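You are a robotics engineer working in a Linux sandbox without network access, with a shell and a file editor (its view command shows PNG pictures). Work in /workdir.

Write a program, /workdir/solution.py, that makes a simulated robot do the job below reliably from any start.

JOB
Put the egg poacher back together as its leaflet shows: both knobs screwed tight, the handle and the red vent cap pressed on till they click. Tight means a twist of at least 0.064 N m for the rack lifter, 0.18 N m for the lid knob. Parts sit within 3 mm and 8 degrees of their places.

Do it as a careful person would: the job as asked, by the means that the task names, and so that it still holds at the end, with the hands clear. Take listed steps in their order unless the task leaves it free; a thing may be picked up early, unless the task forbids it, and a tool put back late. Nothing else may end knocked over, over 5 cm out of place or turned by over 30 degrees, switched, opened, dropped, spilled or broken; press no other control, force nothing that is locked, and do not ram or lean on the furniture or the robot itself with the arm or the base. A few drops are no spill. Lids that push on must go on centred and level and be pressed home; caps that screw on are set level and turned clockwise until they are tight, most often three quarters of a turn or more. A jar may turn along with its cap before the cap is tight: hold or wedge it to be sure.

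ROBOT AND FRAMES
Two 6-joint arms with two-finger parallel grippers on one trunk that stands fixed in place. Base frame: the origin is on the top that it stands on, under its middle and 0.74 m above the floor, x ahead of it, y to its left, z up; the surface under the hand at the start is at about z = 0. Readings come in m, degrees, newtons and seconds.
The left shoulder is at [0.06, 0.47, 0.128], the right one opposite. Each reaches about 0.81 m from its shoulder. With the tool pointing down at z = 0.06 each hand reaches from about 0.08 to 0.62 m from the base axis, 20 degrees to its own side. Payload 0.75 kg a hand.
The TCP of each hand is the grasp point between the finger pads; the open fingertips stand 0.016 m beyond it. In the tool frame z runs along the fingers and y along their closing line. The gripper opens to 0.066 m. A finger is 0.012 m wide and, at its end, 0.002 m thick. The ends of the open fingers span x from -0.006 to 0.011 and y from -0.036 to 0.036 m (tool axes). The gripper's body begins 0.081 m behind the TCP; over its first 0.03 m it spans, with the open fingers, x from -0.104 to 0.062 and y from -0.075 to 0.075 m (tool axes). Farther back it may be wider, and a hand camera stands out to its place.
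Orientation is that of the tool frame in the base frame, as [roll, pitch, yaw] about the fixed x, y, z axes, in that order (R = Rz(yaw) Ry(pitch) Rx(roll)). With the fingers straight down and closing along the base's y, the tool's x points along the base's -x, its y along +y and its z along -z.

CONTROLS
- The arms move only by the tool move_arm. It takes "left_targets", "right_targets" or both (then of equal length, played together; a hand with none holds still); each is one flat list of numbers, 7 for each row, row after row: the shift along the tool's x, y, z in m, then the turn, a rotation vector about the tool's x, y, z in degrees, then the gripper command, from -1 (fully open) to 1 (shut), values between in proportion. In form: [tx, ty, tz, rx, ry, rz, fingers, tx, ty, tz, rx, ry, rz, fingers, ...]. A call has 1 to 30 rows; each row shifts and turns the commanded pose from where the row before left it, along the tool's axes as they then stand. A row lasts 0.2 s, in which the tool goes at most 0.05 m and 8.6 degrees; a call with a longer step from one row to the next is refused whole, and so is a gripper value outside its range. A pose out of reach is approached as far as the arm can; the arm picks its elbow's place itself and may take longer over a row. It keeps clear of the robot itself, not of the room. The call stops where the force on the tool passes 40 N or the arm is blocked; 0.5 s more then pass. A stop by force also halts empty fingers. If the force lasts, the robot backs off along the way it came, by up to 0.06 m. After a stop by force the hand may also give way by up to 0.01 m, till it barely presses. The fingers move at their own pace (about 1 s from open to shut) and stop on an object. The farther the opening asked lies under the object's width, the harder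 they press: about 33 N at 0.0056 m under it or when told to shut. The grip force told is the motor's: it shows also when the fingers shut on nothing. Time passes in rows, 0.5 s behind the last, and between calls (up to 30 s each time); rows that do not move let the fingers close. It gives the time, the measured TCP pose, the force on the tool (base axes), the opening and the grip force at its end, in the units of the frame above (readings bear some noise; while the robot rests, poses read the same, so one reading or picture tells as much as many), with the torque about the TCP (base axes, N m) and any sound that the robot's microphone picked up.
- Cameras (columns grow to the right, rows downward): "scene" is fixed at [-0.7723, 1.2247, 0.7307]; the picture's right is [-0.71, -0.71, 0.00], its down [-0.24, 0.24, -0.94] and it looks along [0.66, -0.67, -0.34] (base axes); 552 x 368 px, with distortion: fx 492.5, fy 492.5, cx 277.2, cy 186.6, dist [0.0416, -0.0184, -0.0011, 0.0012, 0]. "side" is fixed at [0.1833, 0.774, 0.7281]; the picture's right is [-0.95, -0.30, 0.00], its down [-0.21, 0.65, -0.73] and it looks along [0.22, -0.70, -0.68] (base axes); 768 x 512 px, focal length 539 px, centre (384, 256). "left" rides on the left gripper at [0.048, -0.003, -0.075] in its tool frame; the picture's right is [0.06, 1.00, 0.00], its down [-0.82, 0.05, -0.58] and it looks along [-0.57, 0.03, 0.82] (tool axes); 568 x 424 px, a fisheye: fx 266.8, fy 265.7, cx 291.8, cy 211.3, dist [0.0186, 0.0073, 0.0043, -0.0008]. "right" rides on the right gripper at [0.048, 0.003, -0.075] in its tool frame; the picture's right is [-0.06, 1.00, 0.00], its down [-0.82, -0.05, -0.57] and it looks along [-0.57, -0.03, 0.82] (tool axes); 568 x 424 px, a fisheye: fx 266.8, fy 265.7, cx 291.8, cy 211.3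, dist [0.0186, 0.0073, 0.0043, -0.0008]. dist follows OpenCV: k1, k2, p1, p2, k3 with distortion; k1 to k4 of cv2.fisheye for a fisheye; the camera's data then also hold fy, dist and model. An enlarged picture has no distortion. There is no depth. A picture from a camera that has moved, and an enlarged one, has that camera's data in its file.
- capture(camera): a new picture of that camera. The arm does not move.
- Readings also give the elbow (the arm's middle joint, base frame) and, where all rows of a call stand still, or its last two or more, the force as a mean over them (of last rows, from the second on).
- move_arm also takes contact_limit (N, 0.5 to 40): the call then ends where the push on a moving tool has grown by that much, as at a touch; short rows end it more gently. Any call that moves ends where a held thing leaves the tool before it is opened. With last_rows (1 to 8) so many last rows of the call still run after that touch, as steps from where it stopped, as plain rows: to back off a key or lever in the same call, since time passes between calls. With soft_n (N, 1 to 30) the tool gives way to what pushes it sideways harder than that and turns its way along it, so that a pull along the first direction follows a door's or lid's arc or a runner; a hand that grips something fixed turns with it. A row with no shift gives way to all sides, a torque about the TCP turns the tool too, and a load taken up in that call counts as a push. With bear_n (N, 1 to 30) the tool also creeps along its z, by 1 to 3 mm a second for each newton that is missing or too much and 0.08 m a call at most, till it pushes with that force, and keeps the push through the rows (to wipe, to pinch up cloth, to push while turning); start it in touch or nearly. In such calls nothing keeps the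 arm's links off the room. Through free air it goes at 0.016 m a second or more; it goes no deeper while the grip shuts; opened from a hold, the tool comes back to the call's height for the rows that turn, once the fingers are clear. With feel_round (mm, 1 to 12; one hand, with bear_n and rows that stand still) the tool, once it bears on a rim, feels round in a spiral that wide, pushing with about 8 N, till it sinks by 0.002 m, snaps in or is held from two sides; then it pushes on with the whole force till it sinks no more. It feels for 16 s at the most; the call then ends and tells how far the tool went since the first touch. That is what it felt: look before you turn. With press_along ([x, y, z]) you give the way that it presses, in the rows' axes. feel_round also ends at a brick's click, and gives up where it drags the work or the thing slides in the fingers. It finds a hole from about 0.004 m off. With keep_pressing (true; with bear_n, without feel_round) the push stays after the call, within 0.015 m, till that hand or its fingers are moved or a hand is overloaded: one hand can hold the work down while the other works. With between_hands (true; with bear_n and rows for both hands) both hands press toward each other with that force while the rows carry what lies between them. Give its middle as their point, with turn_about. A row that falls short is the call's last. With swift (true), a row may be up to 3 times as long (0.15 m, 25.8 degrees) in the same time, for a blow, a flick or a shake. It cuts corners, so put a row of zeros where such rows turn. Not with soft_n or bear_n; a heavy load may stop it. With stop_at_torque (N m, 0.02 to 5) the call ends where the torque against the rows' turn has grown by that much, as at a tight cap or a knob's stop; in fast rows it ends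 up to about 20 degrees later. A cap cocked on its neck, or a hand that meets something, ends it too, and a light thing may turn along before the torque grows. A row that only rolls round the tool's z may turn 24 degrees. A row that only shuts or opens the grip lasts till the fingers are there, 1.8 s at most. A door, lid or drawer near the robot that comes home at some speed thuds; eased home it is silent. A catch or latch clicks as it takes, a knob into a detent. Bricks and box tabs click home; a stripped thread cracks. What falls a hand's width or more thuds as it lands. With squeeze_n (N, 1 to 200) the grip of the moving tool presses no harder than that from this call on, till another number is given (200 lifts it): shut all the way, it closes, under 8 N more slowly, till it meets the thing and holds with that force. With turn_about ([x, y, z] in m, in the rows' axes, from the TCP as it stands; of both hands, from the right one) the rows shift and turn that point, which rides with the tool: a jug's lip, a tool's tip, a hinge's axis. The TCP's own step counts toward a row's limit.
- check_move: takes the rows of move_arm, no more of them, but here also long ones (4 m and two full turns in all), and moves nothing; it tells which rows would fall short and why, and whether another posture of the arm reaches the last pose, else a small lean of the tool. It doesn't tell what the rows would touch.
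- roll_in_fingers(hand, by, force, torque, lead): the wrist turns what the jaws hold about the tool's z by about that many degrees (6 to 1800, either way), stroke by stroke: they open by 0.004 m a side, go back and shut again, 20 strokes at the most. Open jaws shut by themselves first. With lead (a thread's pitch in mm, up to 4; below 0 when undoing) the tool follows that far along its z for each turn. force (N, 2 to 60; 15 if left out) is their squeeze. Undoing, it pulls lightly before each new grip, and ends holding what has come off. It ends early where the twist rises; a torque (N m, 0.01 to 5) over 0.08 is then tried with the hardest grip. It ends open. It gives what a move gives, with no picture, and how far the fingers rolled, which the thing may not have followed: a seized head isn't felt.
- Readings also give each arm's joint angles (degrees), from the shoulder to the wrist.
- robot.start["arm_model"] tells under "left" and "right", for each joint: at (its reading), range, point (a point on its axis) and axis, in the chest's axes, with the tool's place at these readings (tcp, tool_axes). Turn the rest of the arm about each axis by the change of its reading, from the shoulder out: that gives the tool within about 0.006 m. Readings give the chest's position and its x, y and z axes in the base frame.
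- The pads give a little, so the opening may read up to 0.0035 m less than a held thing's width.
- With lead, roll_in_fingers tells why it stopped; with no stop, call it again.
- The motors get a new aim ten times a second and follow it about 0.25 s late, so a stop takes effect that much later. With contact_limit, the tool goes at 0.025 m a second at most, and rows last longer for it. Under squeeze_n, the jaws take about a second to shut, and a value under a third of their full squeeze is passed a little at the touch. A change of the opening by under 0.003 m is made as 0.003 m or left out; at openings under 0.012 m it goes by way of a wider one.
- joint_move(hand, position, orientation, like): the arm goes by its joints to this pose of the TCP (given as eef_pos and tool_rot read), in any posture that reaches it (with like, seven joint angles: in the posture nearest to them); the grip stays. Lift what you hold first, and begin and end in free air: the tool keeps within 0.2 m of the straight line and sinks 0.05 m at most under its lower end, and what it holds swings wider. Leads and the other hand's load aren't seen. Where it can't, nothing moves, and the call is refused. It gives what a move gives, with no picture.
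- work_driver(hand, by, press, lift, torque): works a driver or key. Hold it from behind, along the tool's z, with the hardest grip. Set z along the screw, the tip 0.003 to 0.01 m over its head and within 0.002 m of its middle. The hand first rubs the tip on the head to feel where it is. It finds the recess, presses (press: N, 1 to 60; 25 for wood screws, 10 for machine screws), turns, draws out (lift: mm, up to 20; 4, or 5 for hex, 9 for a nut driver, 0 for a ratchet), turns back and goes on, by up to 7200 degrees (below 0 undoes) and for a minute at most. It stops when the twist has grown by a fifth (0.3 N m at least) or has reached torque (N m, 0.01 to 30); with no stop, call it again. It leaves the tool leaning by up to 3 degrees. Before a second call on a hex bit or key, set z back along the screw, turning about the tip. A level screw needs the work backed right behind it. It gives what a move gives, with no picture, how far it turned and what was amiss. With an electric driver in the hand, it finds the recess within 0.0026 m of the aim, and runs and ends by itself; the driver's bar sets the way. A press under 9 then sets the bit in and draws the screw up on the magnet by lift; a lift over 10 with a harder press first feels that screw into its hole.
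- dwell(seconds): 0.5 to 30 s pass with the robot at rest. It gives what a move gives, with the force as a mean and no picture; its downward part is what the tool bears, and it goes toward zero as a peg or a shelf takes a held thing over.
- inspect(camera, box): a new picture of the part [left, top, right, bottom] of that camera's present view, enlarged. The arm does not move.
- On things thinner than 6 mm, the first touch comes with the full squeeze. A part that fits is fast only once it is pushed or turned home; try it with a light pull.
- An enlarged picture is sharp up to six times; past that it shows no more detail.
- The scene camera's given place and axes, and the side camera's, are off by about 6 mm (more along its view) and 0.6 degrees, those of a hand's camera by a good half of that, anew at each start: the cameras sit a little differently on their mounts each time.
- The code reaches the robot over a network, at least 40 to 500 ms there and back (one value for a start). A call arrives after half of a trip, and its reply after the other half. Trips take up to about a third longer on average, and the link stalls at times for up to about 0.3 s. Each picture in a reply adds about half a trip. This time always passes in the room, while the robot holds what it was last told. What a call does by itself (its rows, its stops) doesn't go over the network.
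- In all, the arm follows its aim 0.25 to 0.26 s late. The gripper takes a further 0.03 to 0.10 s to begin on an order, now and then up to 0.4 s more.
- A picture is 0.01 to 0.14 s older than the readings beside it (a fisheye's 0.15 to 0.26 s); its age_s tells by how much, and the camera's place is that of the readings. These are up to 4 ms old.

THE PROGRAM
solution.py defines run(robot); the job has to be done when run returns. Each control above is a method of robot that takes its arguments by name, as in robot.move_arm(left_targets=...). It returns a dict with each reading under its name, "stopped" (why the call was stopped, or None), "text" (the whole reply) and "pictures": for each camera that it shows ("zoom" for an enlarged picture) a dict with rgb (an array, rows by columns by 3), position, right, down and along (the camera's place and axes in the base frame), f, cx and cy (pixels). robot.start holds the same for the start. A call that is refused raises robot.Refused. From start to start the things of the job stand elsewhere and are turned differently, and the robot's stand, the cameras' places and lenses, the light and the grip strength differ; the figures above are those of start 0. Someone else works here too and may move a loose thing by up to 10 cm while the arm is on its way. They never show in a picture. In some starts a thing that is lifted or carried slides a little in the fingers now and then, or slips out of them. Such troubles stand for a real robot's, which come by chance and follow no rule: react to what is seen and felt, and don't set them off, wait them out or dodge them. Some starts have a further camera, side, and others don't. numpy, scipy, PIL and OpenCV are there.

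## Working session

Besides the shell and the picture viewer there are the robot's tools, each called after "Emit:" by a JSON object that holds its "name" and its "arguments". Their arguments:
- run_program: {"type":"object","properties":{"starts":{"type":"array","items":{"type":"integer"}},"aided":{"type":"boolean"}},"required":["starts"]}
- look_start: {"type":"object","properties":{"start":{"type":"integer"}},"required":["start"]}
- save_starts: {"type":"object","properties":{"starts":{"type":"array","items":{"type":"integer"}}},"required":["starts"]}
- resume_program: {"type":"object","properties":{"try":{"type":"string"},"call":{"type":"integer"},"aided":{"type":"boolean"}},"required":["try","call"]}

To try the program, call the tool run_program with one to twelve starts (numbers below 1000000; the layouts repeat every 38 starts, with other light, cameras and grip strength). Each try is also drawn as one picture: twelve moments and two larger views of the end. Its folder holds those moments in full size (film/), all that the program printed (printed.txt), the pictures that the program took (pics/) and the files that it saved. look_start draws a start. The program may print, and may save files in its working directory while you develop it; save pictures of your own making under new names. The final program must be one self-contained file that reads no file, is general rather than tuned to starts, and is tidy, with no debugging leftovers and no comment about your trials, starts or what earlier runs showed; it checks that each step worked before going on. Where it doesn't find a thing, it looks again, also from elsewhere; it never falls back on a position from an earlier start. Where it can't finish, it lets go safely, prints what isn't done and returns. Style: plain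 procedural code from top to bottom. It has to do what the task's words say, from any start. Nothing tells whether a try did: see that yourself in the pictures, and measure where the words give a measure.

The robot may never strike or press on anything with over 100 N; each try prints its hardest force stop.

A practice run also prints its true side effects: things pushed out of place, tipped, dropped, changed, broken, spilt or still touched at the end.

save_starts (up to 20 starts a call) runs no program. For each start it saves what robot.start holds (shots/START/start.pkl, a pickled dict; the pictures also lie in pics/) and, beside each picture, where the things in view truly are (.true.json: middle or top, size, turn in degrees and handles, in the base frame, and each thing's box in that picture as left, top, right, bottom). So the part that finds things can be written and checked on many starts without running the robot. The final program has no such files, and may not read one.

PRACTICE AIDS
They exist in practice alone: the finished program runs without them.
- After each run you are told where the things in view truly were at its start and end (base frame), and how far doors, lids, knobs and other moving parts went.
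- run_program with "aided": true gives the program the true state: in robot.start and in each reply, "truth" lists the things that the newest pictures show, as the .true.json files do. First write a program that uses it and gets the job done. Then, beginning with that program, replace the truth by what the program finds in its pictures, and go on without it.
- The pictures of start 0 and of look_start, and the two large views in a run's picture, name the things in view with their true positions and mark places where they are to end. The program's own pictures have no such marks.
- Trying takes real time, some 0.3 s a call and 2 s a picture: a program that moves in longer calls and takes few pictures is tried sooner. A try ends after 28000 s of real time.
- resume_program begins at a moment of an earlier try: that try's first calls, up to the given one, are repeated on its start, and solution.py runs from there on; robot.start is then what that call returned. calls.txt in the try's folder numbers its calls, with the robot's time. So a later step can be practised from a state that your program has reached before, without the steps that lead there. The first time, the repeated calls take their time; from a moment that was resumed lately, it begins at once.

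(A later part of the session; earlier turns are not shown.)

```bash
cd /workdir && ls src && wc -l src/*.py && cat build.sh
```

```text
10_head.py
20_motion.py
25_shapes.py
30_vision.py
40_calib.py
45_find.py
50_plan.py
60_handle.py
70_steps.py
  153 src/10_head.py
  137 src/20_motion.py
  214 src/25_shapes.py
  254 src/30_vision.py
   87 src/40_calib.py
  254 src/45_find.py
  199 src/50_plan.py
  228 src/60_handle.py
  376 src/70_steps.py
 1902 total
#!/bin/bash
cd /workdir; cat src/*.py > core.py; cat core.py "$@" > solution.py; python3 -c "import ast;ast.parse(open('solution.py').read())"
```

```bash
cd /workdir && cat src/10_head.py src/20_motion.py
```

```text
"""Assembles the egg poacher in the order of its leaflet.

Lengths are in m and angles in radians.  A pose is a 4 x 4 matrix.  The arms' readings are
corrected by a calibration made at the start, so all poses here are true base-frame poses.
"""
from functools import cache
from types import SimpleNamespace

import cv2
import numpy as np
from scipy.spatial.transform import Rotation

MM = 0.001
DEG = np.pi / 180
HANDS = ("right", "left")
SHOULDER = {"left": np.array([0.06, 0.47, 0.128]), "right": np.array([0.06, -0.47, 0.128])}
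UPPER_ARM, FOREARM, WRIST_TO_TCP = 0.30585, 0.3, 0.1998
FULL_OPENING = 0.066
TIP = 0.016                     # the fingertips lie this far beyond the TCP

state = SimpleNamespace()


class Trouble(Exception):
    """A step did not work; the message says what was found."""


# ---------------------------------------------------------------- poses and kinematics

def shift(x, y=0.0, z=0.0):
    pose = np.eye(4)
    pose[:3, 3] = x if np.ndim(x) else (x, y, z)
    return pose


def turn(x, y=0.0, z=0.0):
    """The pose of a rotation vector."""
    pose = np.eye(4)
    pose[:3, :3] = cv2.Rodrigues(np.array(x if np.ndim(x) else (x, y, z), float))[0]
    return pose


def spin(angle):
    return turn(0, 0, angle)


def inverse(pose):
    return np.linalg.inv(pose)


def place_of(pose):
    return pose[:3, 3].copy()


def apply(pose, points):
    return np.asarray(points) @ pose[:3, :3].T + pose[:3, 3]


def rotation_vector(pose):
    return Rotation.from_matrix(pose[:3, :3]).as_rotvec()


def wrap(angle, period=2 * np.pi):
    return (angle + period / 2) % period - period / 2


def bearing(vector):
    return np.arctan2(vector[1], vector[0])


def heading(angle):
    return np.array([np.cos(angle), np.sin(angle), 0.0])


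def norm(vector):
    return np.linalg.norm(vector, axis=-1)


def first(items):
    return items[0]


def tilt_onto(axis):
    """The rotation vector that takes +z to this unit vector by the shortest way."""
    side = np.array([-axis[1], axis[0], 0.0])
    if norm(side) < 1e-9:
        return np.array([0.0, 0.0 if axis[2] > 0 else np.pi, 0.0])
    return side / norm(side) * np.arctan2(norm(side), axis[2])


def tilt_of(pose):
    return norm(tilt_onto(pose[:3, 2]))


def yaw_of(pose):
    return bearing((turn(-tilt_onto(pose[:3, 2])) @ pose)[:3, 0])


def levelled(pose):
    return shift(place_of(pose)) @ spin(yaw_of(pose))


UP = np.array([0.0, 0.0, 1.0])
LEVEL = 1 - UP
DOWN = turn(0, np.pi, 0)


def tool_at(place, yaw, lean=0.0):
    """Fingers down, the camera looking toward yaw; lean swings the fingertips that way."""
    return shift(place) @ spin(yaw) @ turn(0, -lean, 0) @ DOWN


def forward(hand, q):
    return (shift(SHOULDER[hand]) @ spin(q[0]) @ turn(0, q[1], 0) @ shift(0, 0, UPPER_ARM)
            @ turn(0, q[2], 0) @ shift(0, 0, FOREARM) @ spin(q[3]) @ turn(0, q[4], 0)
            @ spin(q[5]) @ shift(0, 0, WRIST_TO_TCP))


def wrist_from_shoulder(hand, pose):
    return place_of(pose) - WRIST_TO_TCP * pose[:3, 2] - SHOULDER[hand]


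def joints_for(hand, pose):
    wrist = wrist_from_shoulder(hand, pose)
    span = np.clip(norm(wrist), 0.05, UPPER_ARM + FOREARM - 1e-5)
    lift = np.arccos((UPPER_ARM ** 2 + span ** 2 - FOREARM ** 2) / (2 * UPPER_ARM * span))
    elbow = np.arccos((span ** 2 - UPPER_ARM ** 2 - FOREARM ** 2) / (2 * UPPER_ARM * FOREARM))
    shoulder = np.arctan2(norm(wrist[:2]), wrist[2]) - lift
    rest = (spin(bearing(wrist)) @ turn(0, shoulder + elbow, 0)).T @ pose
    return np.array([bearing(wrist), shoulder, elbow, bearing(rest[:3, 2]),
                     np.arccos(np.clip(rest[2, 2], -1, 1)), np.arctan2(rest[2, 1], -rest[2, 0])])


def with_offsets(hand, pose, offsets):
    """Where the tool gets to from this pose if each joint turns on by its offset."""
    q = joints_for(hand, pose)
    return forward(hand, q + offsets) @ inverse(forward(hand, q)) @ pose


def read_pose(reply, hand):
    pose = shift(reply[hand + "_eef_pos"])
    pose[:3, :3] = Rotation.from_euler("xyz", reply[hand + "_tool_rot"], degrees=True).as_matrix()
    return pose


def tool(hand):
    return with_offsets(hand, read_pose(state.reply, hand), state.arm[hand].offsets)


def opening(hand):
    return state.reply[hand + "_width"]


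# ---------------------------------------------------------------- moving

def ask(control, **arguments):
    try:
        return getattr(state.robot, control)(**arguments)
    except state.robot.Refused as refusal:
        raise Trouble(f"a call was refused ({refusal})") from None


def note(reply):
    """Takes in new readings; they show whether the part in the fingers is still there."""
    state.reply = reply
    state.heard += str(reply.get("heard") or "")
    lost, hand = state.load, state.working
    if lost and (opening(hand) < max(state.grasp.width - 8 * MM, 1 * MM) or "left the tool" in (reply["stopped"] or "")):
        lost.pose, state.load = fallen(lost, tool(hand) @ state.in_hand), None
        raise Trouble(f"the {lost.kind} slipped out of the fingers")


def play(hand, rows, **options):
    """Plays rows of a pose step (tool axes) and a gripper command; tells whether all of them ran."""
    rows = [[*step[:3, 3], *rotation_vector(step) / DEG, grip] for step, grip in rows]
    for start in range(0, len(rows), 30):
        flat = [float(value) for row in rows[start:start + 30] for value in row]
        note(ask("move_arm", **{hand + "_targets": flat}, **options))
        if state.reply["stopped"]:
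            return False
    return True


def send(hand, steps, **options):
    return play(hand, [(step, state.arm[hand].grip) for step in steps], **options)


def polar(hand, pose):
    """A pose as bearing, distance and height from the shoulder, lean and wrist roll."""
    out = place_of(pose) - SHOULDER[hand]
    local = spin(-bearing(out)) @ pose @ DOWN
    return np.array([bearing(out), norm(out[:2]), out[2], *tilt_onto(local[:3, 2])[:2], yaw_of(local)])


def from_polar(hand, p):
    return (shift(SHOULDER[hand]) @ spin(p[0]) @ shift(p[1], 0, p[2])
            @ turn(p[3], p[4], 0) @ spin(p[5]) @ DOWN)


def steps_to(hand, goal, pace):
    """The steps to a pose; they swing round the shoulder and never cross the wrist's stop."""
    a = polar(hand, read_pose(state.reply, hand))
    b = polar(hand, with_offsets(hand, goal, -state.arm[hand].offsets))
    d = b - a
    length = norm(np.array([d[0] * max(a[1], b[1]), d[1], d[2]]))
    angle = norm(np.array([d[3], d[4], abs(d[0] + d[5])])) + abs(d[0]) * norm(b[3:5])
    count = int(max(length / pace, angle / (7.5 * DEG))) + 1
    path = [from_polar(hand, a + d * k / count) for k in range(count + 1)]
    return [inverse(here) @ there for here, there in zip(path, path[1:])]


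def move(hand, goal, within=5 * MM, pace=0.04, tries=4):
    """Goes to a pose, making up for the joints' friction till the tool is near enough."""
    for _ in range(tries):
        if not send(hand, steps_to(hand, goal, pace)):
            raise Trouble(f"the {hand} arm was stopped: {state.reply['stopped']}")
        miss = inverse(goal) @ tool(hand)
        if norm(place_of(miss)) < within and norm(rotation_vector(miss)) < 1.5 * DEG:
            break


def nudge(hand, by, rotate=(0, 0, 0), rows=1, **options):
    """Shifts and turns the tool a little (base axes); tells whether that ran to its end."""
    axes = tool(hand)[:3, :3].T
    step = shift(axes @ by / rows) @ turn(axes @ rotate / rows)
    return send(hand, [step] * rows, **options)


def grip_for(width):
    return max(1 - 2 * width / FULL_OPENING, -1.0)


def set_fingers(hand, width):
    state.arm[hand].grip = grip_for(width)
    send(hand, [np.eye(4)] * 2)


def correction(hand, goal):
    """The shift and the turn (base axes) that the tool lacks to this pose."""
    now = tool(hand)
    return place_of(goal) - place_of(now), rotation_vector(goal @ inverse(now))


def height_over(hand, goal):
    return tool(hand)[2, 3] - goal[2, 3]


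def centre_on(hand, goal, within=0.5 * MM, tries=6, up=UP):
    """Brings the tool onto the line that goes up from the goal; its height may drift."""
    for _ in range(tries):
        by, rotate = correction(hand, goal)
        aside = by - up * (by @ up)
        if norm(aside) < within and norm(rotate) < 1.2 * DEG:
            break
        nudge(hand, 0.7 * aside, 0.4 * rotate)


def sink_to(hand, goal, short=1.2 * MM, most=25, up=UP):
    """Lowers the tool to the goal in small corrected steps; tells whether it got that low."""
    for _ in range(most):
        by, rotate = correction(hand, goal)
        left = -by @ up
        if left < short:
            return True
        step = 0.6 * (by + left * up) - np.clip(0.5 * left, 2 * MM, 0.012) * up
        if state.reply[hand + "_wrist_force"][2] > 14 or not nudge(hand, step, 0.3 * rotate, rows=2):
            break
    return False


def relax(hand, keep=0.0):
    """Takes back the push that the soft arm has stored (all but keep), so that it stays put when it lets go."""
    for _ in range(5):
        push = state.reply[hand + "_wrist_force"][2] - keep
        if push < 2.0:
            break
        nudge(hand, np.array([0, 0, min(0.65 * MM * push, 0.012)]))


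def wrist_roll(hand):
    return joints_for(hand, read_pose(state.reply, hand))[5]


def roll_to(hand, angle, pace, **options):
    """Rolls the wrist alone; clockwise from above is toward larger angles."""
    way = angle - wrist_roll(hand)
    count = int(abs(way) / pace) + 1
    return send(hand, [spin(way / count)] * count, **options)
```

```bash
cd /workdir && cat src/25_shapes.py
```

```text
# ---------------------------------------------------------------- what things look like (in mm)

DARK = -np.ones(3) / np.sqrt(3)
REDDISH = np.array([1.0, -1.0, 0.0])
TEAL = np.array([-1.0, 0.5, 0.5])
ANY_YAW = np.arange(24) * 15 * DEG


def round_solid(*rings, sides=36, at=(0, 0)):
    """The convex solid round circles given as (radius, height)."""
    angle = np.arange(sides) * 2 * np.pi / sides
    return MM * np.vstack([np.c_[at[0] + r * np.cos(angle), at[1] + r * np.sin(angle),
                                 np.full(sides, z)] for r, z in rings])


def box_solid(xs, ys, zs):
    return MM * np.array([(x, y, z) for x in xs for y in ys for z in zs], float)


def rounded_box(x, y, z, radius):
    corners = []
    for up in np.linspace(0, np.pi / 2, 4):
        for side in np.linspace(0, np.pi / 2, 4):
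            a, b, c = radius * (1 - np.r_[np.cos(up) * heading(side)[:2], np.sin(up)])
            corners.append(box_solid((a - x, x - a), (b - y, y - b), (c, z - c)))
    return np.vstack(corners)


def circle(radius, height, count, at=(0, 0), facing=1):
    """An edge as points and tangents, and whether it shows from above (1), below (-1) or as an outline (0)."""
    angle = np.arange(count) * 2 * np.pi / count
    return (round_solid((radius, height), sides=count, at=at),
            np.c_[-np.sin(angle), np.cos(angle), np.zeros(count)], facing)


def polyline(corners, spacing, facing=1):
    points, tangents = [], []
    for a, b in zip(np.array(corners[:-1], float), np.array(corners[1:], float)):
        count = max(1, round(norm(b - a) / spacing))
        points += [a + (b - a) * (k + 0.5) / count for k in range(count)]
        tangents += [(b - a) / norm(b - a)] * count
    return MM * np.array(points), np.array(tangents), facing


def make_shape(solids=(), lines=(), tint=None, spacing=1.0, faint=0.12, rough=0.0):
    """Convex solids that give the outline, further edges, and the colour inside the outline."""
    return SimpleNamespace(solids=solids, lines=lines, tint=tint, spacing=spacing * MM, faint=faint, rough=rough * MM)


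def finger_solids(width):
    tip = [(9.0, -0.1, 16), (9.0, 1.6, 16), (-1.2, -0.1, 16), (-1.2, 1.6, 16),
           (19.7, 27, -40), (19.7, 0, -40), (-23, 0, -40), (-23, 27, -40)]
    root = box_solid((-45, 21), (6, 70), (-62, -27))
    return [(solid + [0, width / 2, 0]) * [1, side, 1]
            for solid in (MM * np.array(tip), root) for side in (1, -1)]


def fingertip_shape(width):
    corners = np.array([(13.9, 13.3, -10), (8.95, 1.53, 16), (8.95, -0.13, 16), (-1.15, -0.13, 16),
                        (-10.25, 2.44, -10)]) + [0, width / MM / 2, 0]
    return make_shape(lines=[polyline(corners[::-side] * [1, side, 1], 0.5, 0) for side in (1, -1)], tint=DARK)


BOARD_TOP = 0.012
BOARD = make_shape([box_solid((-175, 175), (-440, 440), (0, 12))], tint=REDDISH, spacing=8, faint=0.06)
HOLES = [(35.35 * a, 35.35 * b) for a, b in ((1, 1), (-1, 1), (-1, -1), (1, -1))]

# A part's frame has its origin at its foot, on its axis.
SHAPES = {
    "pan": make_shape(lines=[circle(98, 58, 200), circle(95, 58, 200)]),
    "rack": make_shape([round_solid((3, 8), (3, 18), (2.1, 19))], [circle(92.8, 8, 200)], spacing=0.5),
    "lid": make_shape([round_solid((3, 23), (3, 39), (2.1, 40))],
                      [circle(99.1, 9, 200), circle(88.1, 11, 200)], spacing=0.5),
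    "cup": make_shape([round_solid((21, 0), (29, 25.7), sides=48), round_solid((34.6, 25.7), (34.6, 27), sides=60)],
                      [circle(28.3, 27, 100)], TEAL, 1.5),
    "handle": make_shape([rounded_box(74.4, 11.8, 17.6, 3.8)], tint=DARK, spacing=1.5),
    "lifter": make_shape([round_solid((6.9, 0), (6.9, 12)), round_solid((10.4, 12), (10.4, 22), (9, 24.3))],
                         tint=DARK, spacing=0.7, rough=0.9),
    "knob": make_shape([round_solid((10.5, 0), (10.5, 11)),
                        round_solid((10.5, 11), (18.6, 16.6), (18.6, 25.8), (15.7, 29.3))], tint=DARK, rough=1.5),
    "guard": make_shape([round_solid((22, 0), (22, 8), sides=60)], [circle(3.6, 8, 24)], DARK),
    "cap": make_shape([round_solid((7.45, 0.7), (7.45, 13.9))], [circle(3.2, 0.7, 30, facing=-1)], REDDISH, 0.4),
}

# What shows how a part is turned about its axis.
KEYS = {
    "pan": make_shape([box_solid((110, 126), (-2.5, 2.5), (36, 48))],
                      [polyline([(101, -12, 35.6), (131, -12, 35.6), (131, 12, 35.6), (101, 12, 35.6)], 0.7)]),
    "rack": make_shape(lines=[circle(30.6, 8, 80, at) for at in HOLES]),
    "lid": make_shape([round_solid((3, 24.6), (3, 31), (2, 32.5), at=(0, 46))], [circle(6, 24.6, 50, (0, 46))],
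                      spacing=0.5),
    "cup": make_shape([box_solid((30.6, 33.5), (-7, 7), (27, 43))]),
    "handle": make_shape(lines=[polyline([(x, y, 17.6) for x, y in ((-69, -3), (-52, -3), (-52, 3), (-69, 3), (-69, -3))], 0.7),
                                circle(3.8, 17.6, 34, (61.6, 0))]),
}
KEY_YAWS = {"pan": np.arange(0, 360, 2.5), "rack": np.arange(0, 90, 5), "lid": np.arange(0, 360, 4),
            "cup": np.arange(0, 360, 8), "handle": np.array([0, 180])}

# The room that a part takes, as convex solids.
BULK = {kind: [*shape.solids, *KEYS.get(kind, make_shape()).solids] for kind, shape in SHAPES.items()}
BULK["pan"] += [round_solid((96, 0), (96, 2)), box_solid((98, 131), (-12, 12), (30, 36))]
BULK["pan"] += [apply(spin(yaw), box_solid((95, 98), (-13, 13), (0, 58))) for yaw in ANY_YAW]
BULK["rack"] += [round_solid((93, 0), (93, 8))]
BULK["lid"] += [round_solid((r, 0), (r, z)) for r, z in ((99, 11), (80, 16), (65, 20), (50, 22))]
POINTS = {kind: np.vstack(solids) for kind, solids in BULK.items()}
MIDDLE = {kind: np.array([0, 0, points[:, 2].max() / 2]) for kind, points in POINTS.items()}
RADIUS = {kind: norm(points - MIDDLE[kind]).max() for kind, points in POINTS.items()}
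STEEL = ("pan", "lid", "rack")
ROUND = ("lifter", "knob", "guard", "cap")


# ---------------------------------------------------------------- the things on the table

CELL = 0.002
CORNER = np.array([-0.15, -0.65])


def make_thing(kind, pose):
    """A part; its base is the part that it has been fitted to."""
    return SimpleNamespace(kind=kind, pose=pose, base=None)


def among(thing, things):
    return any(thing is other for other in things)


def the(kind):
    return next(thing for thing in state.things if thing.kind == kind)


def loose(kind=None):
    return [thing for thing in state.things
            if thing.base is None and thing.kind != "pan" and kind in (None, thing.kind)]


def fitted_to(base):
    return [thing for thing in state.things if thing.base is base]


def is_covered(thing):
    """Whether a part is under the lid."""
    return thing.base is not None and thing.base.kind == "rack" and the("lid").base is not None


def middle_of(thing):
    return apply(thing.pose, MIDDLE[thing.kind])


def distance_between(thing, other):
    """About how wide the gap between two parts is."""
    return norm(middle_of(thing) - middle_of(other)) - RADIUS[thing.kind] - RADIUS[other.kind]


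def carry(thing, change):
    thing.pose = change @ thing.pose
    for other in fitted_to(thing):
        carry(other, change)


def set_pose(thing, pose):
    """Notes where a part is now; what is fitted to it goes along, and a part in or on the pan shifts the pan."""
    if thing.base and thing.kind != "handle":
        carry(the("pan"), shift((place_of(pose) - place_of(thing.pose)) * LEVEL))
    carry(thing, pose @ inverse(thing.pose))


def cells_of(points):
    return (np.asarray(points)[..., :2] - CORNER) / CELL


def height_map(without=(), margin=0.0, extra=()):
    """How high the board, the robot's feet, the leaflets and the parts stand, widened by the margin."""
    heights = np.zeros((650, 450), np.float32)
    solids = [apply(thing.pose, solid) for thing in [*state.things, *extra]
              if not among(thing, [*without, state.load]) for solid in BULK[thing.kind]]
    solids += [round_solid((42, 100)), round_solid((20, 900)), apply(state.board, BOARD.solids[0])]
    solids += [round_solid((95, 60), at=place[:2] / MM) for place in SHOULDER.values()]
    solids += [apply(state.board, box_solid((x, 500), (-500, 500), (2 * (x - 185),))) for x in range(200, 320, 10)]
    for solid in sorted(solids, key=lambda solid: solid[:, 2].max()):
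        border = cv2.convexHull(np.round(cells_of(solid)).astype(np.int32))
        cv2.fillConvexPoly(heights, border, float(solid[:, 2].max()))
    return cv2.dilate(heights, disc(margin / CELL))


def disc(radius):
    size = 2 * round(radius) + 1
    return cv2.getStructuringElement(cv2.MORPH_ELLIPSE, (size, size))


def height_at(heights, points):
    u, v = np.moveaxis(np.round(cells_of(points)).astype(int), -1, 0)
    return heights[np.clip(v, 0, heights.shape[0] - 1), np.clip(u, 0, heights.shape[1] - 1)]


def fallen(thing, pose):
    """How a part lies that has fallen flat from this pose onto whatever is under it."""
    length, width = POINTS[thing.kind][:, :2].max(0)
    spots = np.mgrid[-length:length:CELL, -width:width:CELL, 0:1].reshape(3, -1).T
    spots = spots[np.hypot(np.maximum(abs(spots[:, 0]) - length + width, 0), spots[:, 1]) < width - 3 * MM]
    spots = apply(spin(yaw_of(pose)), spots)
    slopes = np.mgrid[-0.5:0.51:0.05, -0.5:0.51:0.05, 0:1].reshape(3, -1).T
    lifts = (height_at(height_map([thing]), place_of(pose) + spots) - slopes @ spots.T).max(1)
    normal = UP - slopes[lifts.argmin()]
    return shift(place_of(pose) * LEVEL + lifts.min() * UP) @ turn(tilt_onto(normal / norm(normal))) @ spin(yaw_of(pose))


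def in_sight(heights, eye, points):
    """Which points nothing hides from this eye."""
    way = (eye - points) / norm(eye - points)[:, None]
    steps = MM * np.r_[4:40:3, 40:120:5][:, None]
    ray = points[:, None] + steps * way[:, None]
    return (ray[..., 2] > height_at(heights, ray) - 1.5 * MM).all(1)
```

```bash
cd /workdir && cat src/30_vision.py src/40_calib.py
```

```text
# ---------------------------------------------------------------- pictures

def to_pixels(view, points):
    """Camera-frame points to pixels."""
    x, y, z = np.moveaxis(points, -1, 0)
    if view.dist is None:
        scale = 1 / np.maximum(z, 1e-3)
    else:
        radius = np.hypot(x, y) + 1e-12
        angle = np.arctan2(radius, z)
        scale = angle * np.polyval([*view.dist[::-1], 1], angle ** 2) / radius
    return np.stack([x * scale, y * scale], -1) * view.focal + view.centre


def make_view(hand, picture, width):
    camera = shift(picture["position"])
    axes = np.c_[picture["right"], picture["down"], picture["along"]]
    camera[:3, :3] = Rotation.from_matrix(axes).as_matrix()
    return SimpleNamespace(
        hand=hand, heights=None, read_camera=camera, width=width, rgb=picture["rgb"], dist=picture.get("dist"),
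        focal=np.array([picture["f"], picture.get("fy", picture["f"])]),
        centre=np.array([picture["cx"], picture["cy"]]),
        image=cv2.GaussianBlur(np.sqrt(picture["rgb"].astype(np.float32) + 8), (0, 0), 0.7))


def locate_view(view):
    """Gives a view its true poses and the mask of what the fingers and the lens leave free."""
    arm = state.arm[view.hand]
    view.tool = with_offsets(view.hand, view.read_camera @ inverse(arm.read_mount), arm.offsets)
    view.camera = view.tool @ arm.mount
    hidden = paint(view, finger_solids(view.width), inverse(arm.mount))
    if view.dist is not None:
        v, u = np.indices(hidden.shape)
        hidden[np.hypot(u - view.centre[0], v - view.centre[1]) > 1.07 * view.focal[0]] = 1
    margin = 2 * int(view.focal[0] * 0.008) + 1
    view.free = cv2.dilate(hidden, np.ones((margin, margin), np.uint8)) == 0
    view.free[[0, 1, -2, -1]] = view.free[:, [0, 1, -2, -1]] = False
    return view


def past_load(view):
    """The view without what the part in the fingers covers; the lid is glass, and the rack has holes."""
    kind, pose = state.load.kind, inverse(state.arm[view.hand].mount) @ state.in_hand
    hidden = paint(view, [] if kind == "lid" else BULK[kind], pose)
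    if kind == "rack":
        hidden[paint(view, [round_solid((29, 7), at=at) for at in HOLES], pose) > 0] = 0
    return SimpleNamespace(**{**vars(view), "free": view.free & (cv2.dilate(hidden, disc(5)) == 0)})


def settle():
    """A picture is older than the readings beside it, so the arm has to have stood for a while."""
    note(ask("dwell", seconds=0.5))


def look(hand):
    """A new wide picture."""
    settle()
    picture = ask("capture", camera=hand)["pictures"][hand]
    return locate_view(make_view(hand, picture, opening(hand)))


def look_at(hand, place, radius):
    """A new enlarged picture of a ball round this place."""
    settle()
    arm = state.arm[hand]
    seen = apply(inverse(tool(hand) @ arm.mount), place)
    height, width = arm.lens.rgb.shape[:2]
    half = np.clip(arm.lens.focal[0] * np.arctan(radius / norm(seen)), 35, 190)
    u, v = np.clip(to_pixels(arm.lens, seen), half, [width - half, height - half])
    box = [round(float(edge)) for edge in (u - half, v - half, u + half, v + half)]
    picture = ask("inspect", camera=hand, box=box)["pictures"]["zoom"]
    return locate_view(make_view(hand, picture, opening(hand)))


def sample(image, pixels):
    pixels = pixels.astype(np.float32)
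    return cv2.remap(image, pixels[..., 0], pixels[..., 1], cv2.INTER_LINEAR,
                     borderMode=cv2.BORDER_REPLICATE)


def is_free(view, pixels):
    u = np.clip(np.round(pixels[..., 0]), 0, view.free.shape[1] - 1).astype(int)
    v = np.clip(np.round(pixels[..., 1]), 0, view.free.shape[0] - 1).astype(int)
    return view.free[v, u]


def hull(points):
    """The indices of a convex solid's outline, clockwise on the picture (camera-frame points)."""
    flat = points[:, :2] / np.maximum(points[:, 2:], 2 * MM)
    return cv2.convexHull(flat.astype(np.float32), returnPoints=False)[:, 0], flat


def paint(view, solids, pose):
    """The mask of convex solids that lie at this pose in the camera's frame."""
    mask = np.zeros(view.rgb.shape[:2], np.uint8)
    for solid in solids:
        points = apply(pose, solid)
        corners = points[hull(points)[0]]
        along = np.linspace(0, 1, 6, endpoint=False)[:, None, None]
        border = (corners + along * (np.roll(corners, -1, 0) - corners)).swapaxes(0, 1)
        pixels = np.clip(to_pixels(view, border.reshape(-1, 3)), -4000, 4000)
        cv2.fillPoly(mask, [np.round(pixels * 8).astype(np.int32)], 1, shift=3)
    return mask


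def outline(shape, pose):
    """Points and tangents on a shape's edges as a camera sees them, and which are its outline."""
    points, tangents = [np.zeros((0, 3))], [np.zeros((0, 3))]
    hulls = [hull(apply(pose, solid)) for solid in shape.solids]
    for solid, (order, _) in zip(shape.solids, hulls):
        corners = solid[np.r_[order, order[0]]]
        run = np.r_[0, np.cumsum(norm(np.diff(corners, axis=0)))]
        at = np.arange(shape.spacing / 2, run[-1], shape.spacing)
        edge = np.searchsorted(run, at) - 1
        way = (corners[edge + 1] - corners[edge]) / np.diff(run)[edge, None]
        spots = corners[edge] + way * (at - run[edge])[:, None]
        seen = apply(pose, spots)
        keep = seen[:, 2] > 0.02
        for other, (border, flat) in zip(shape.solids, hulls):
            if other is not solid:
                side = np.roll(flat[border], -1, 0) - flat[border]
                gap = (seen[:, :2] / seen[:, 2:])[:, None] - flat[border]
                depth = (side[:, 0] * gap[..., 1] - side[:, 1] * gap[..., 0]) / (norm(side) + 1e-12)
                keep &= depth.min(1) < -0.001
        points.append(spots[keep])
        tangents.append(way[keep])
    outer = [np.ones(sum(map(len, points)), bool)]
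    eye = place_of(inverse(pose))
    lines = [line for line in shape.lines if line[2] * (eye[2] - line[0][0, 2]) >= 0]
    return (np.vstack(points + [line[0] for line in lines]), np.vstack(tangents + [line[1] for line in lines]),
            np.concatenate(outer + [np.full(len(line[0]), line[2] == 0) for line in lines]))


def find_edges(view, shape, pose, window):
    """Seeks the picture's edges across a shape's edges, up to window (m) away from them."""
    points, tangents, outer = outline(shape, pose)
    seen = apply(pose, points)
    pixels = to_pixels(view, seen)
    keep = is_free(view, pixels) & (seen[:, 2] > 0.02)
    if view.heights is not None:
        keep &= in_sight(view.heights, place_of(view.camera), apply(view.camera, seen))
    if not keep.any():
        return None
    points, pixels, outer, seen = points[keep], pixels[keep], outer[keep], seen[keep]
    along = to_pixels(view, apply(pose, points + 1e-4 * tangents[keep])) - pixels
    along /= norm(along)[:, None] + 1e-12
    across = np.c_[along[:, 1], -along[:, 0]]
    reach = max(1.5, max(window, shape.rough) * view.focal[0] / np.median(norm(seen)))
    stride = max(0.5, reach / 16)
    offsets = np.arange(-reach - 2 * stride, reach + 2.1 * stride, stride)
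    spots = pixels[:, None] + offsets[:, None] * across[:, None]
    profile = sum(sample(view.image, spots + side * along[:, None]) for side in (-2, 0, 2)) / 3
    fall = (profile[:, :-2] - profile[:, 2:]) / np.sqrt(2 * stride)
    strength = norm(fall)
    if shape.tint is not None:
        strength[outer] = fall[outer] @ shape.tint
    strength *= is_free(view, spots[:, 1:-1])
    offsets = offsets[1:-1]
    before, here, after = strength[:, :-2], strength[:, 1:-1], strength[:, 2:]
    merit = np.minimum(here, 1.0) * (here > before) * (here >= after)
    best = (merit * np.exp(-(offsets[1:-1] / reach) ** 2)).argmax(1)
    a, b, c, found = (each[np.arange(len(best)), best] for each in (before, here, after, merit))
    miss = offsets[best + 1] + stride * (a - c) / (2 * np.minimum(a - 2 * b + c, -1e-6))
    return SimpleNamespace(points=points, across=across, reach=reach, miss=miss,
                           pixels=pixels + miss[:, None] * across,
                           weight=np.clip((found - shape.faint) / shape.faint, 0, 1))


def fit(sights, spread, windows, start=0.0):
    """Fits parameters, known to lie within spread of zero, to the pictures' edges.

    sights(x) lists each view with a shape and that shape's pose in the camera's frame.
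    Returns the parameters and the share of the edges in sight that were found in their place.
    """
    spread = np.array(spread, float)
    x, share = start / spread, 0.0
    for window in windows:
        now = sights(x * spread)
        nearby = [sights((x + 1e-3 * unit) * spread) for unit in np.eye(len(x))]
        slopes, misses, weights = [np.zeros((0, len(x)))], [np.zeros(0)], [np.zeros(0)]
        for k, (view, shape, pose) in enumerate(now):
            edges = find_edges(view, shape, pose, window)
            if edges is None:
                continue
            pixels = to_pixels(view, np.array(
                [apply(each[k][2], edges.points) for each in [now] + nearby]))
            slopes.append(((pixels[1:] - pixels[0]) * edges.across).sum(2).T * 3e3 / edges.reach)
            misses.append(3 * edges.miss / edges.reach)
            weights.append(edges.weight)
        slope, miss, weight = np.vstack(slopes), np.concatenate(misses), np.concatenate(weights)
        step = np.zeros(len(x))
        for _ in range(6):
            trust = 0.3 * weight / (1 + (miss - slope @ step) ** 2) ** 2
            step = np.linalg.solve(slope.T * trust @ slope + np.eye(len(x)),
                                   slope.T * trust @ miss - x)
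        x += step
        share = np.sum((abs(miss - slope @ step) < 1.5) * (weight > 0.3)) / max(len(miss), 25)
    return x * spread, share


def fit_firmly(sights, spread, windows, starts):
    """Like fit; unless that explains nearly all edges, a clearly better fit from another start wins."""
    x, share = fit(sights, spread, windows)
    for start in starts:
        if share < 0.85:
            other = fit(sights, spread, windows[2:], start)
            if other[1] > share + 0.08:
                x, share = other
    return x, share


def displaced(pose, x, about):
    """A pose shifted by x[:3] and turned about a point by x[3:6] (base axes)."""
    return shift(about + x[:3]) @ turn(x[3:6]) @ shift(-about) @ pose


def windows_from(widest, narrowest=0.7 * MM):
    count = int(np.log(widest / narrowest) / np.log(1.5)) + 2
    return np.geomspace(widest, narrowest, count)


def screened(views, *things):
    """The views that show the first part, knowing what the parts not named hide of it."""
    heights = height_map(things)
    points = apply(things[0].pose, POINTS[things[0].kind][::7])
    return [SimpleNamespace(**{**vars(view), "heights": heights}) for view in views
            if is_free(view, to_pixels(view, apply(inverse(view.camera), points))).any()]


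def layers_of(thing):
    """The shapes that show where a part is, its own outline first, each with the part it is of."""
    layers = [(SHAPES[other.kind], other) for other in fitted_to(thing) if other.kind not in STEEL]
    if not layers and thing.kind in KEYS:
        layers = [(KEYS[thing.kind], thing)]
    return [(SHAPES[thing.kind], thing)] + layers


def refit(thing, views, side=5 * MM, height=1 * MM, tilt=0.3 * DEG, yaw=4 * DEG):
    """Refines a part's pose, which is known that well; returns the share of its edges found."""
    layers = [(view, shape, inverse(view.camera), owner.pose)
              for shape, owner in layers_of(thing) for view in screened(views, owner)]
    about = middle_of(thing)

    def sights(x):
        change = displaced(np.eye(4), x, about)
        return [(view, shape, camera @ change @ pose) for view, shape, camera, pose in layers]

    starts = [np.r_[side * heading(way), 0, 0, 0] for way in ANY_YAW[::4]]
    x, share = fit_firmly(sights, [side, side, height, tilt, tilt, yaw], windows_from(2.2 * side), starts)
    if share > 0.3:
        set_pose(thing, displaced(thing.pose, x, about))
    return share


# ---------------------------------------------------------------- calibration

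SURVEY = [(0.30, 0.07, 0.22, 0), (0.30, 0.07, 0.22, 90), (0.27, 0.16, 0.26, 180), (0.17, 0.12, 0.24, 45),
          (0.25, 0.20, 0.25, -90), (0.39, 0.25, 0.24, 0), (0.37, 0.40, 0.23, 90)]
SIDE = {"left": 1, "right": -1}


def begin(robot):
    state.robot, state.reply, state.arm = robot, robot.start, {}
    for hand in HANDS:
        lens = make_view(hand, robot.start["pictures"][hand], opening(hand))
        mount = inverse(read_pose(robot.start, hand)) @ lens.read_camera
        fingers = cv2.erode(paint(lens, finger_solids(lens.width)[::2], inverse(mount)), disc(8))
        colours = cv2.blur(lens.rgb, (5, 5))[(fingers > 0) & (lens.rgb.max(2) > 15)] + 3.0
        state.arm[hand] = SimpleNamespace(offsets=np.zeros(6), grip=-1.0, lens=lens, read_mount=mount,
                                          mount=mount, cast=np.median(greenness(colours)))
    state.board, state.things, state.reserved = shift(0.35, 0, 0), [], []
    state.working, state.load, state.heard = None, None, ""


def survey_pose(hand, x, y, z, yaw):
    return tool_at((x, SIDE[hand] * y, z), -SIDE[hand] * yaw * DEG)


def park(hand):
    move(hand, survey_pose(hand, *SURVEY[-1]), tries=1)


def survey(hand):
    """Wide pictures of this arm's half of the table; the arm ends parked."""
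    views = []
    for stop in SURVEY:
        move(hand, survey_pose(hand, *stop), tries=1)
        views.append(look(hand))
    return views


def calibrate_mount(hand, views):
    """Finds where the camera sits on the hand from the fingertips in the mean of its views."""
    arm, shape = state.arm[hand], fingertip_shape(views[0].width)
    blend = SimpleNamespace(**{**vars(views[0]), "image": np.mean([view.image for view in views], 0),
                               "free": np.ones_like(views[0].free)})

    def trial(start):
        x, share = fit(lambda x: [(blend, shape, inverse(shift(start + x) @ arm.read_mount))],
                       [4 * MM] * 3, windows_from(7 * MM))
        return share, shift(start + x) @ arm.read_mount

    arm.mount = max(map(trial, box_solid(*[(0, -5, 5)] * 3)), key=first)[1]
    return blend, shape


def calibrate_joints(views, fingers):
    """Fits the joints' zero errors, the cameras' mounts and the board's pose to the pictures."""
    read_tools = [view.read_camera @ inverse(state.arm[view.hand].read_mount) for view in views]

    def unpack(x):
        arms = {hand: (part[:6], displaced(state.arm[hand].mount, part[6:], np.array([0, 0, TIP])))
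                for hand, part in zip(HANDS, (x[:12], x[12:24]))}
        return arms, state.board @ shift(x[24], x[25]) @ spin(x[26])

    def sights(x):
        arms, board = unpack(x)
        cameras = [with_offsets(view.hand, read, arms[view.hand][0]) @ arms[view.hand][1]
                   for view, read in zip(views, read_tools)]
        return ([(view, BOARD, inverse(camera) @ board) for view, camera in zip(views, cameras)]
                + [(view, shape, inverse(arms[view.hand][1])) for view, shape in fingers])

    arm_spread = [*DEG * np.array([1, 0.7, 0.7, 3, 3, 3]), *[0.3 * MM] * 3, *[0.4 * DEG] * 3]
    x, share = fit(sights, [*arm_spread, *arm_spread, 0.02, 0.04, 2 * DEG], windows_from(0.07, 1.5 * MM))
    return (share, *unpack(x))


def calibrate():
    """Surveys the table with both hands, calibrates on the pictures and returns them."""
    park("left")
    views, fingers = [], []
    for hand in HANDS:
        wide = survey(hand)
        fingers.append(calibrate_mount(hand, wide))
        views += [locate_view(view) for view in wide]
    share, arms, state.board = calibrate_joints(views, fingers)
    for hand in HANDS:
        state.arm[hand].offsets, state.arm[hand].mount = arms[hand]
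    return [locate_view(view) for view in views]
```

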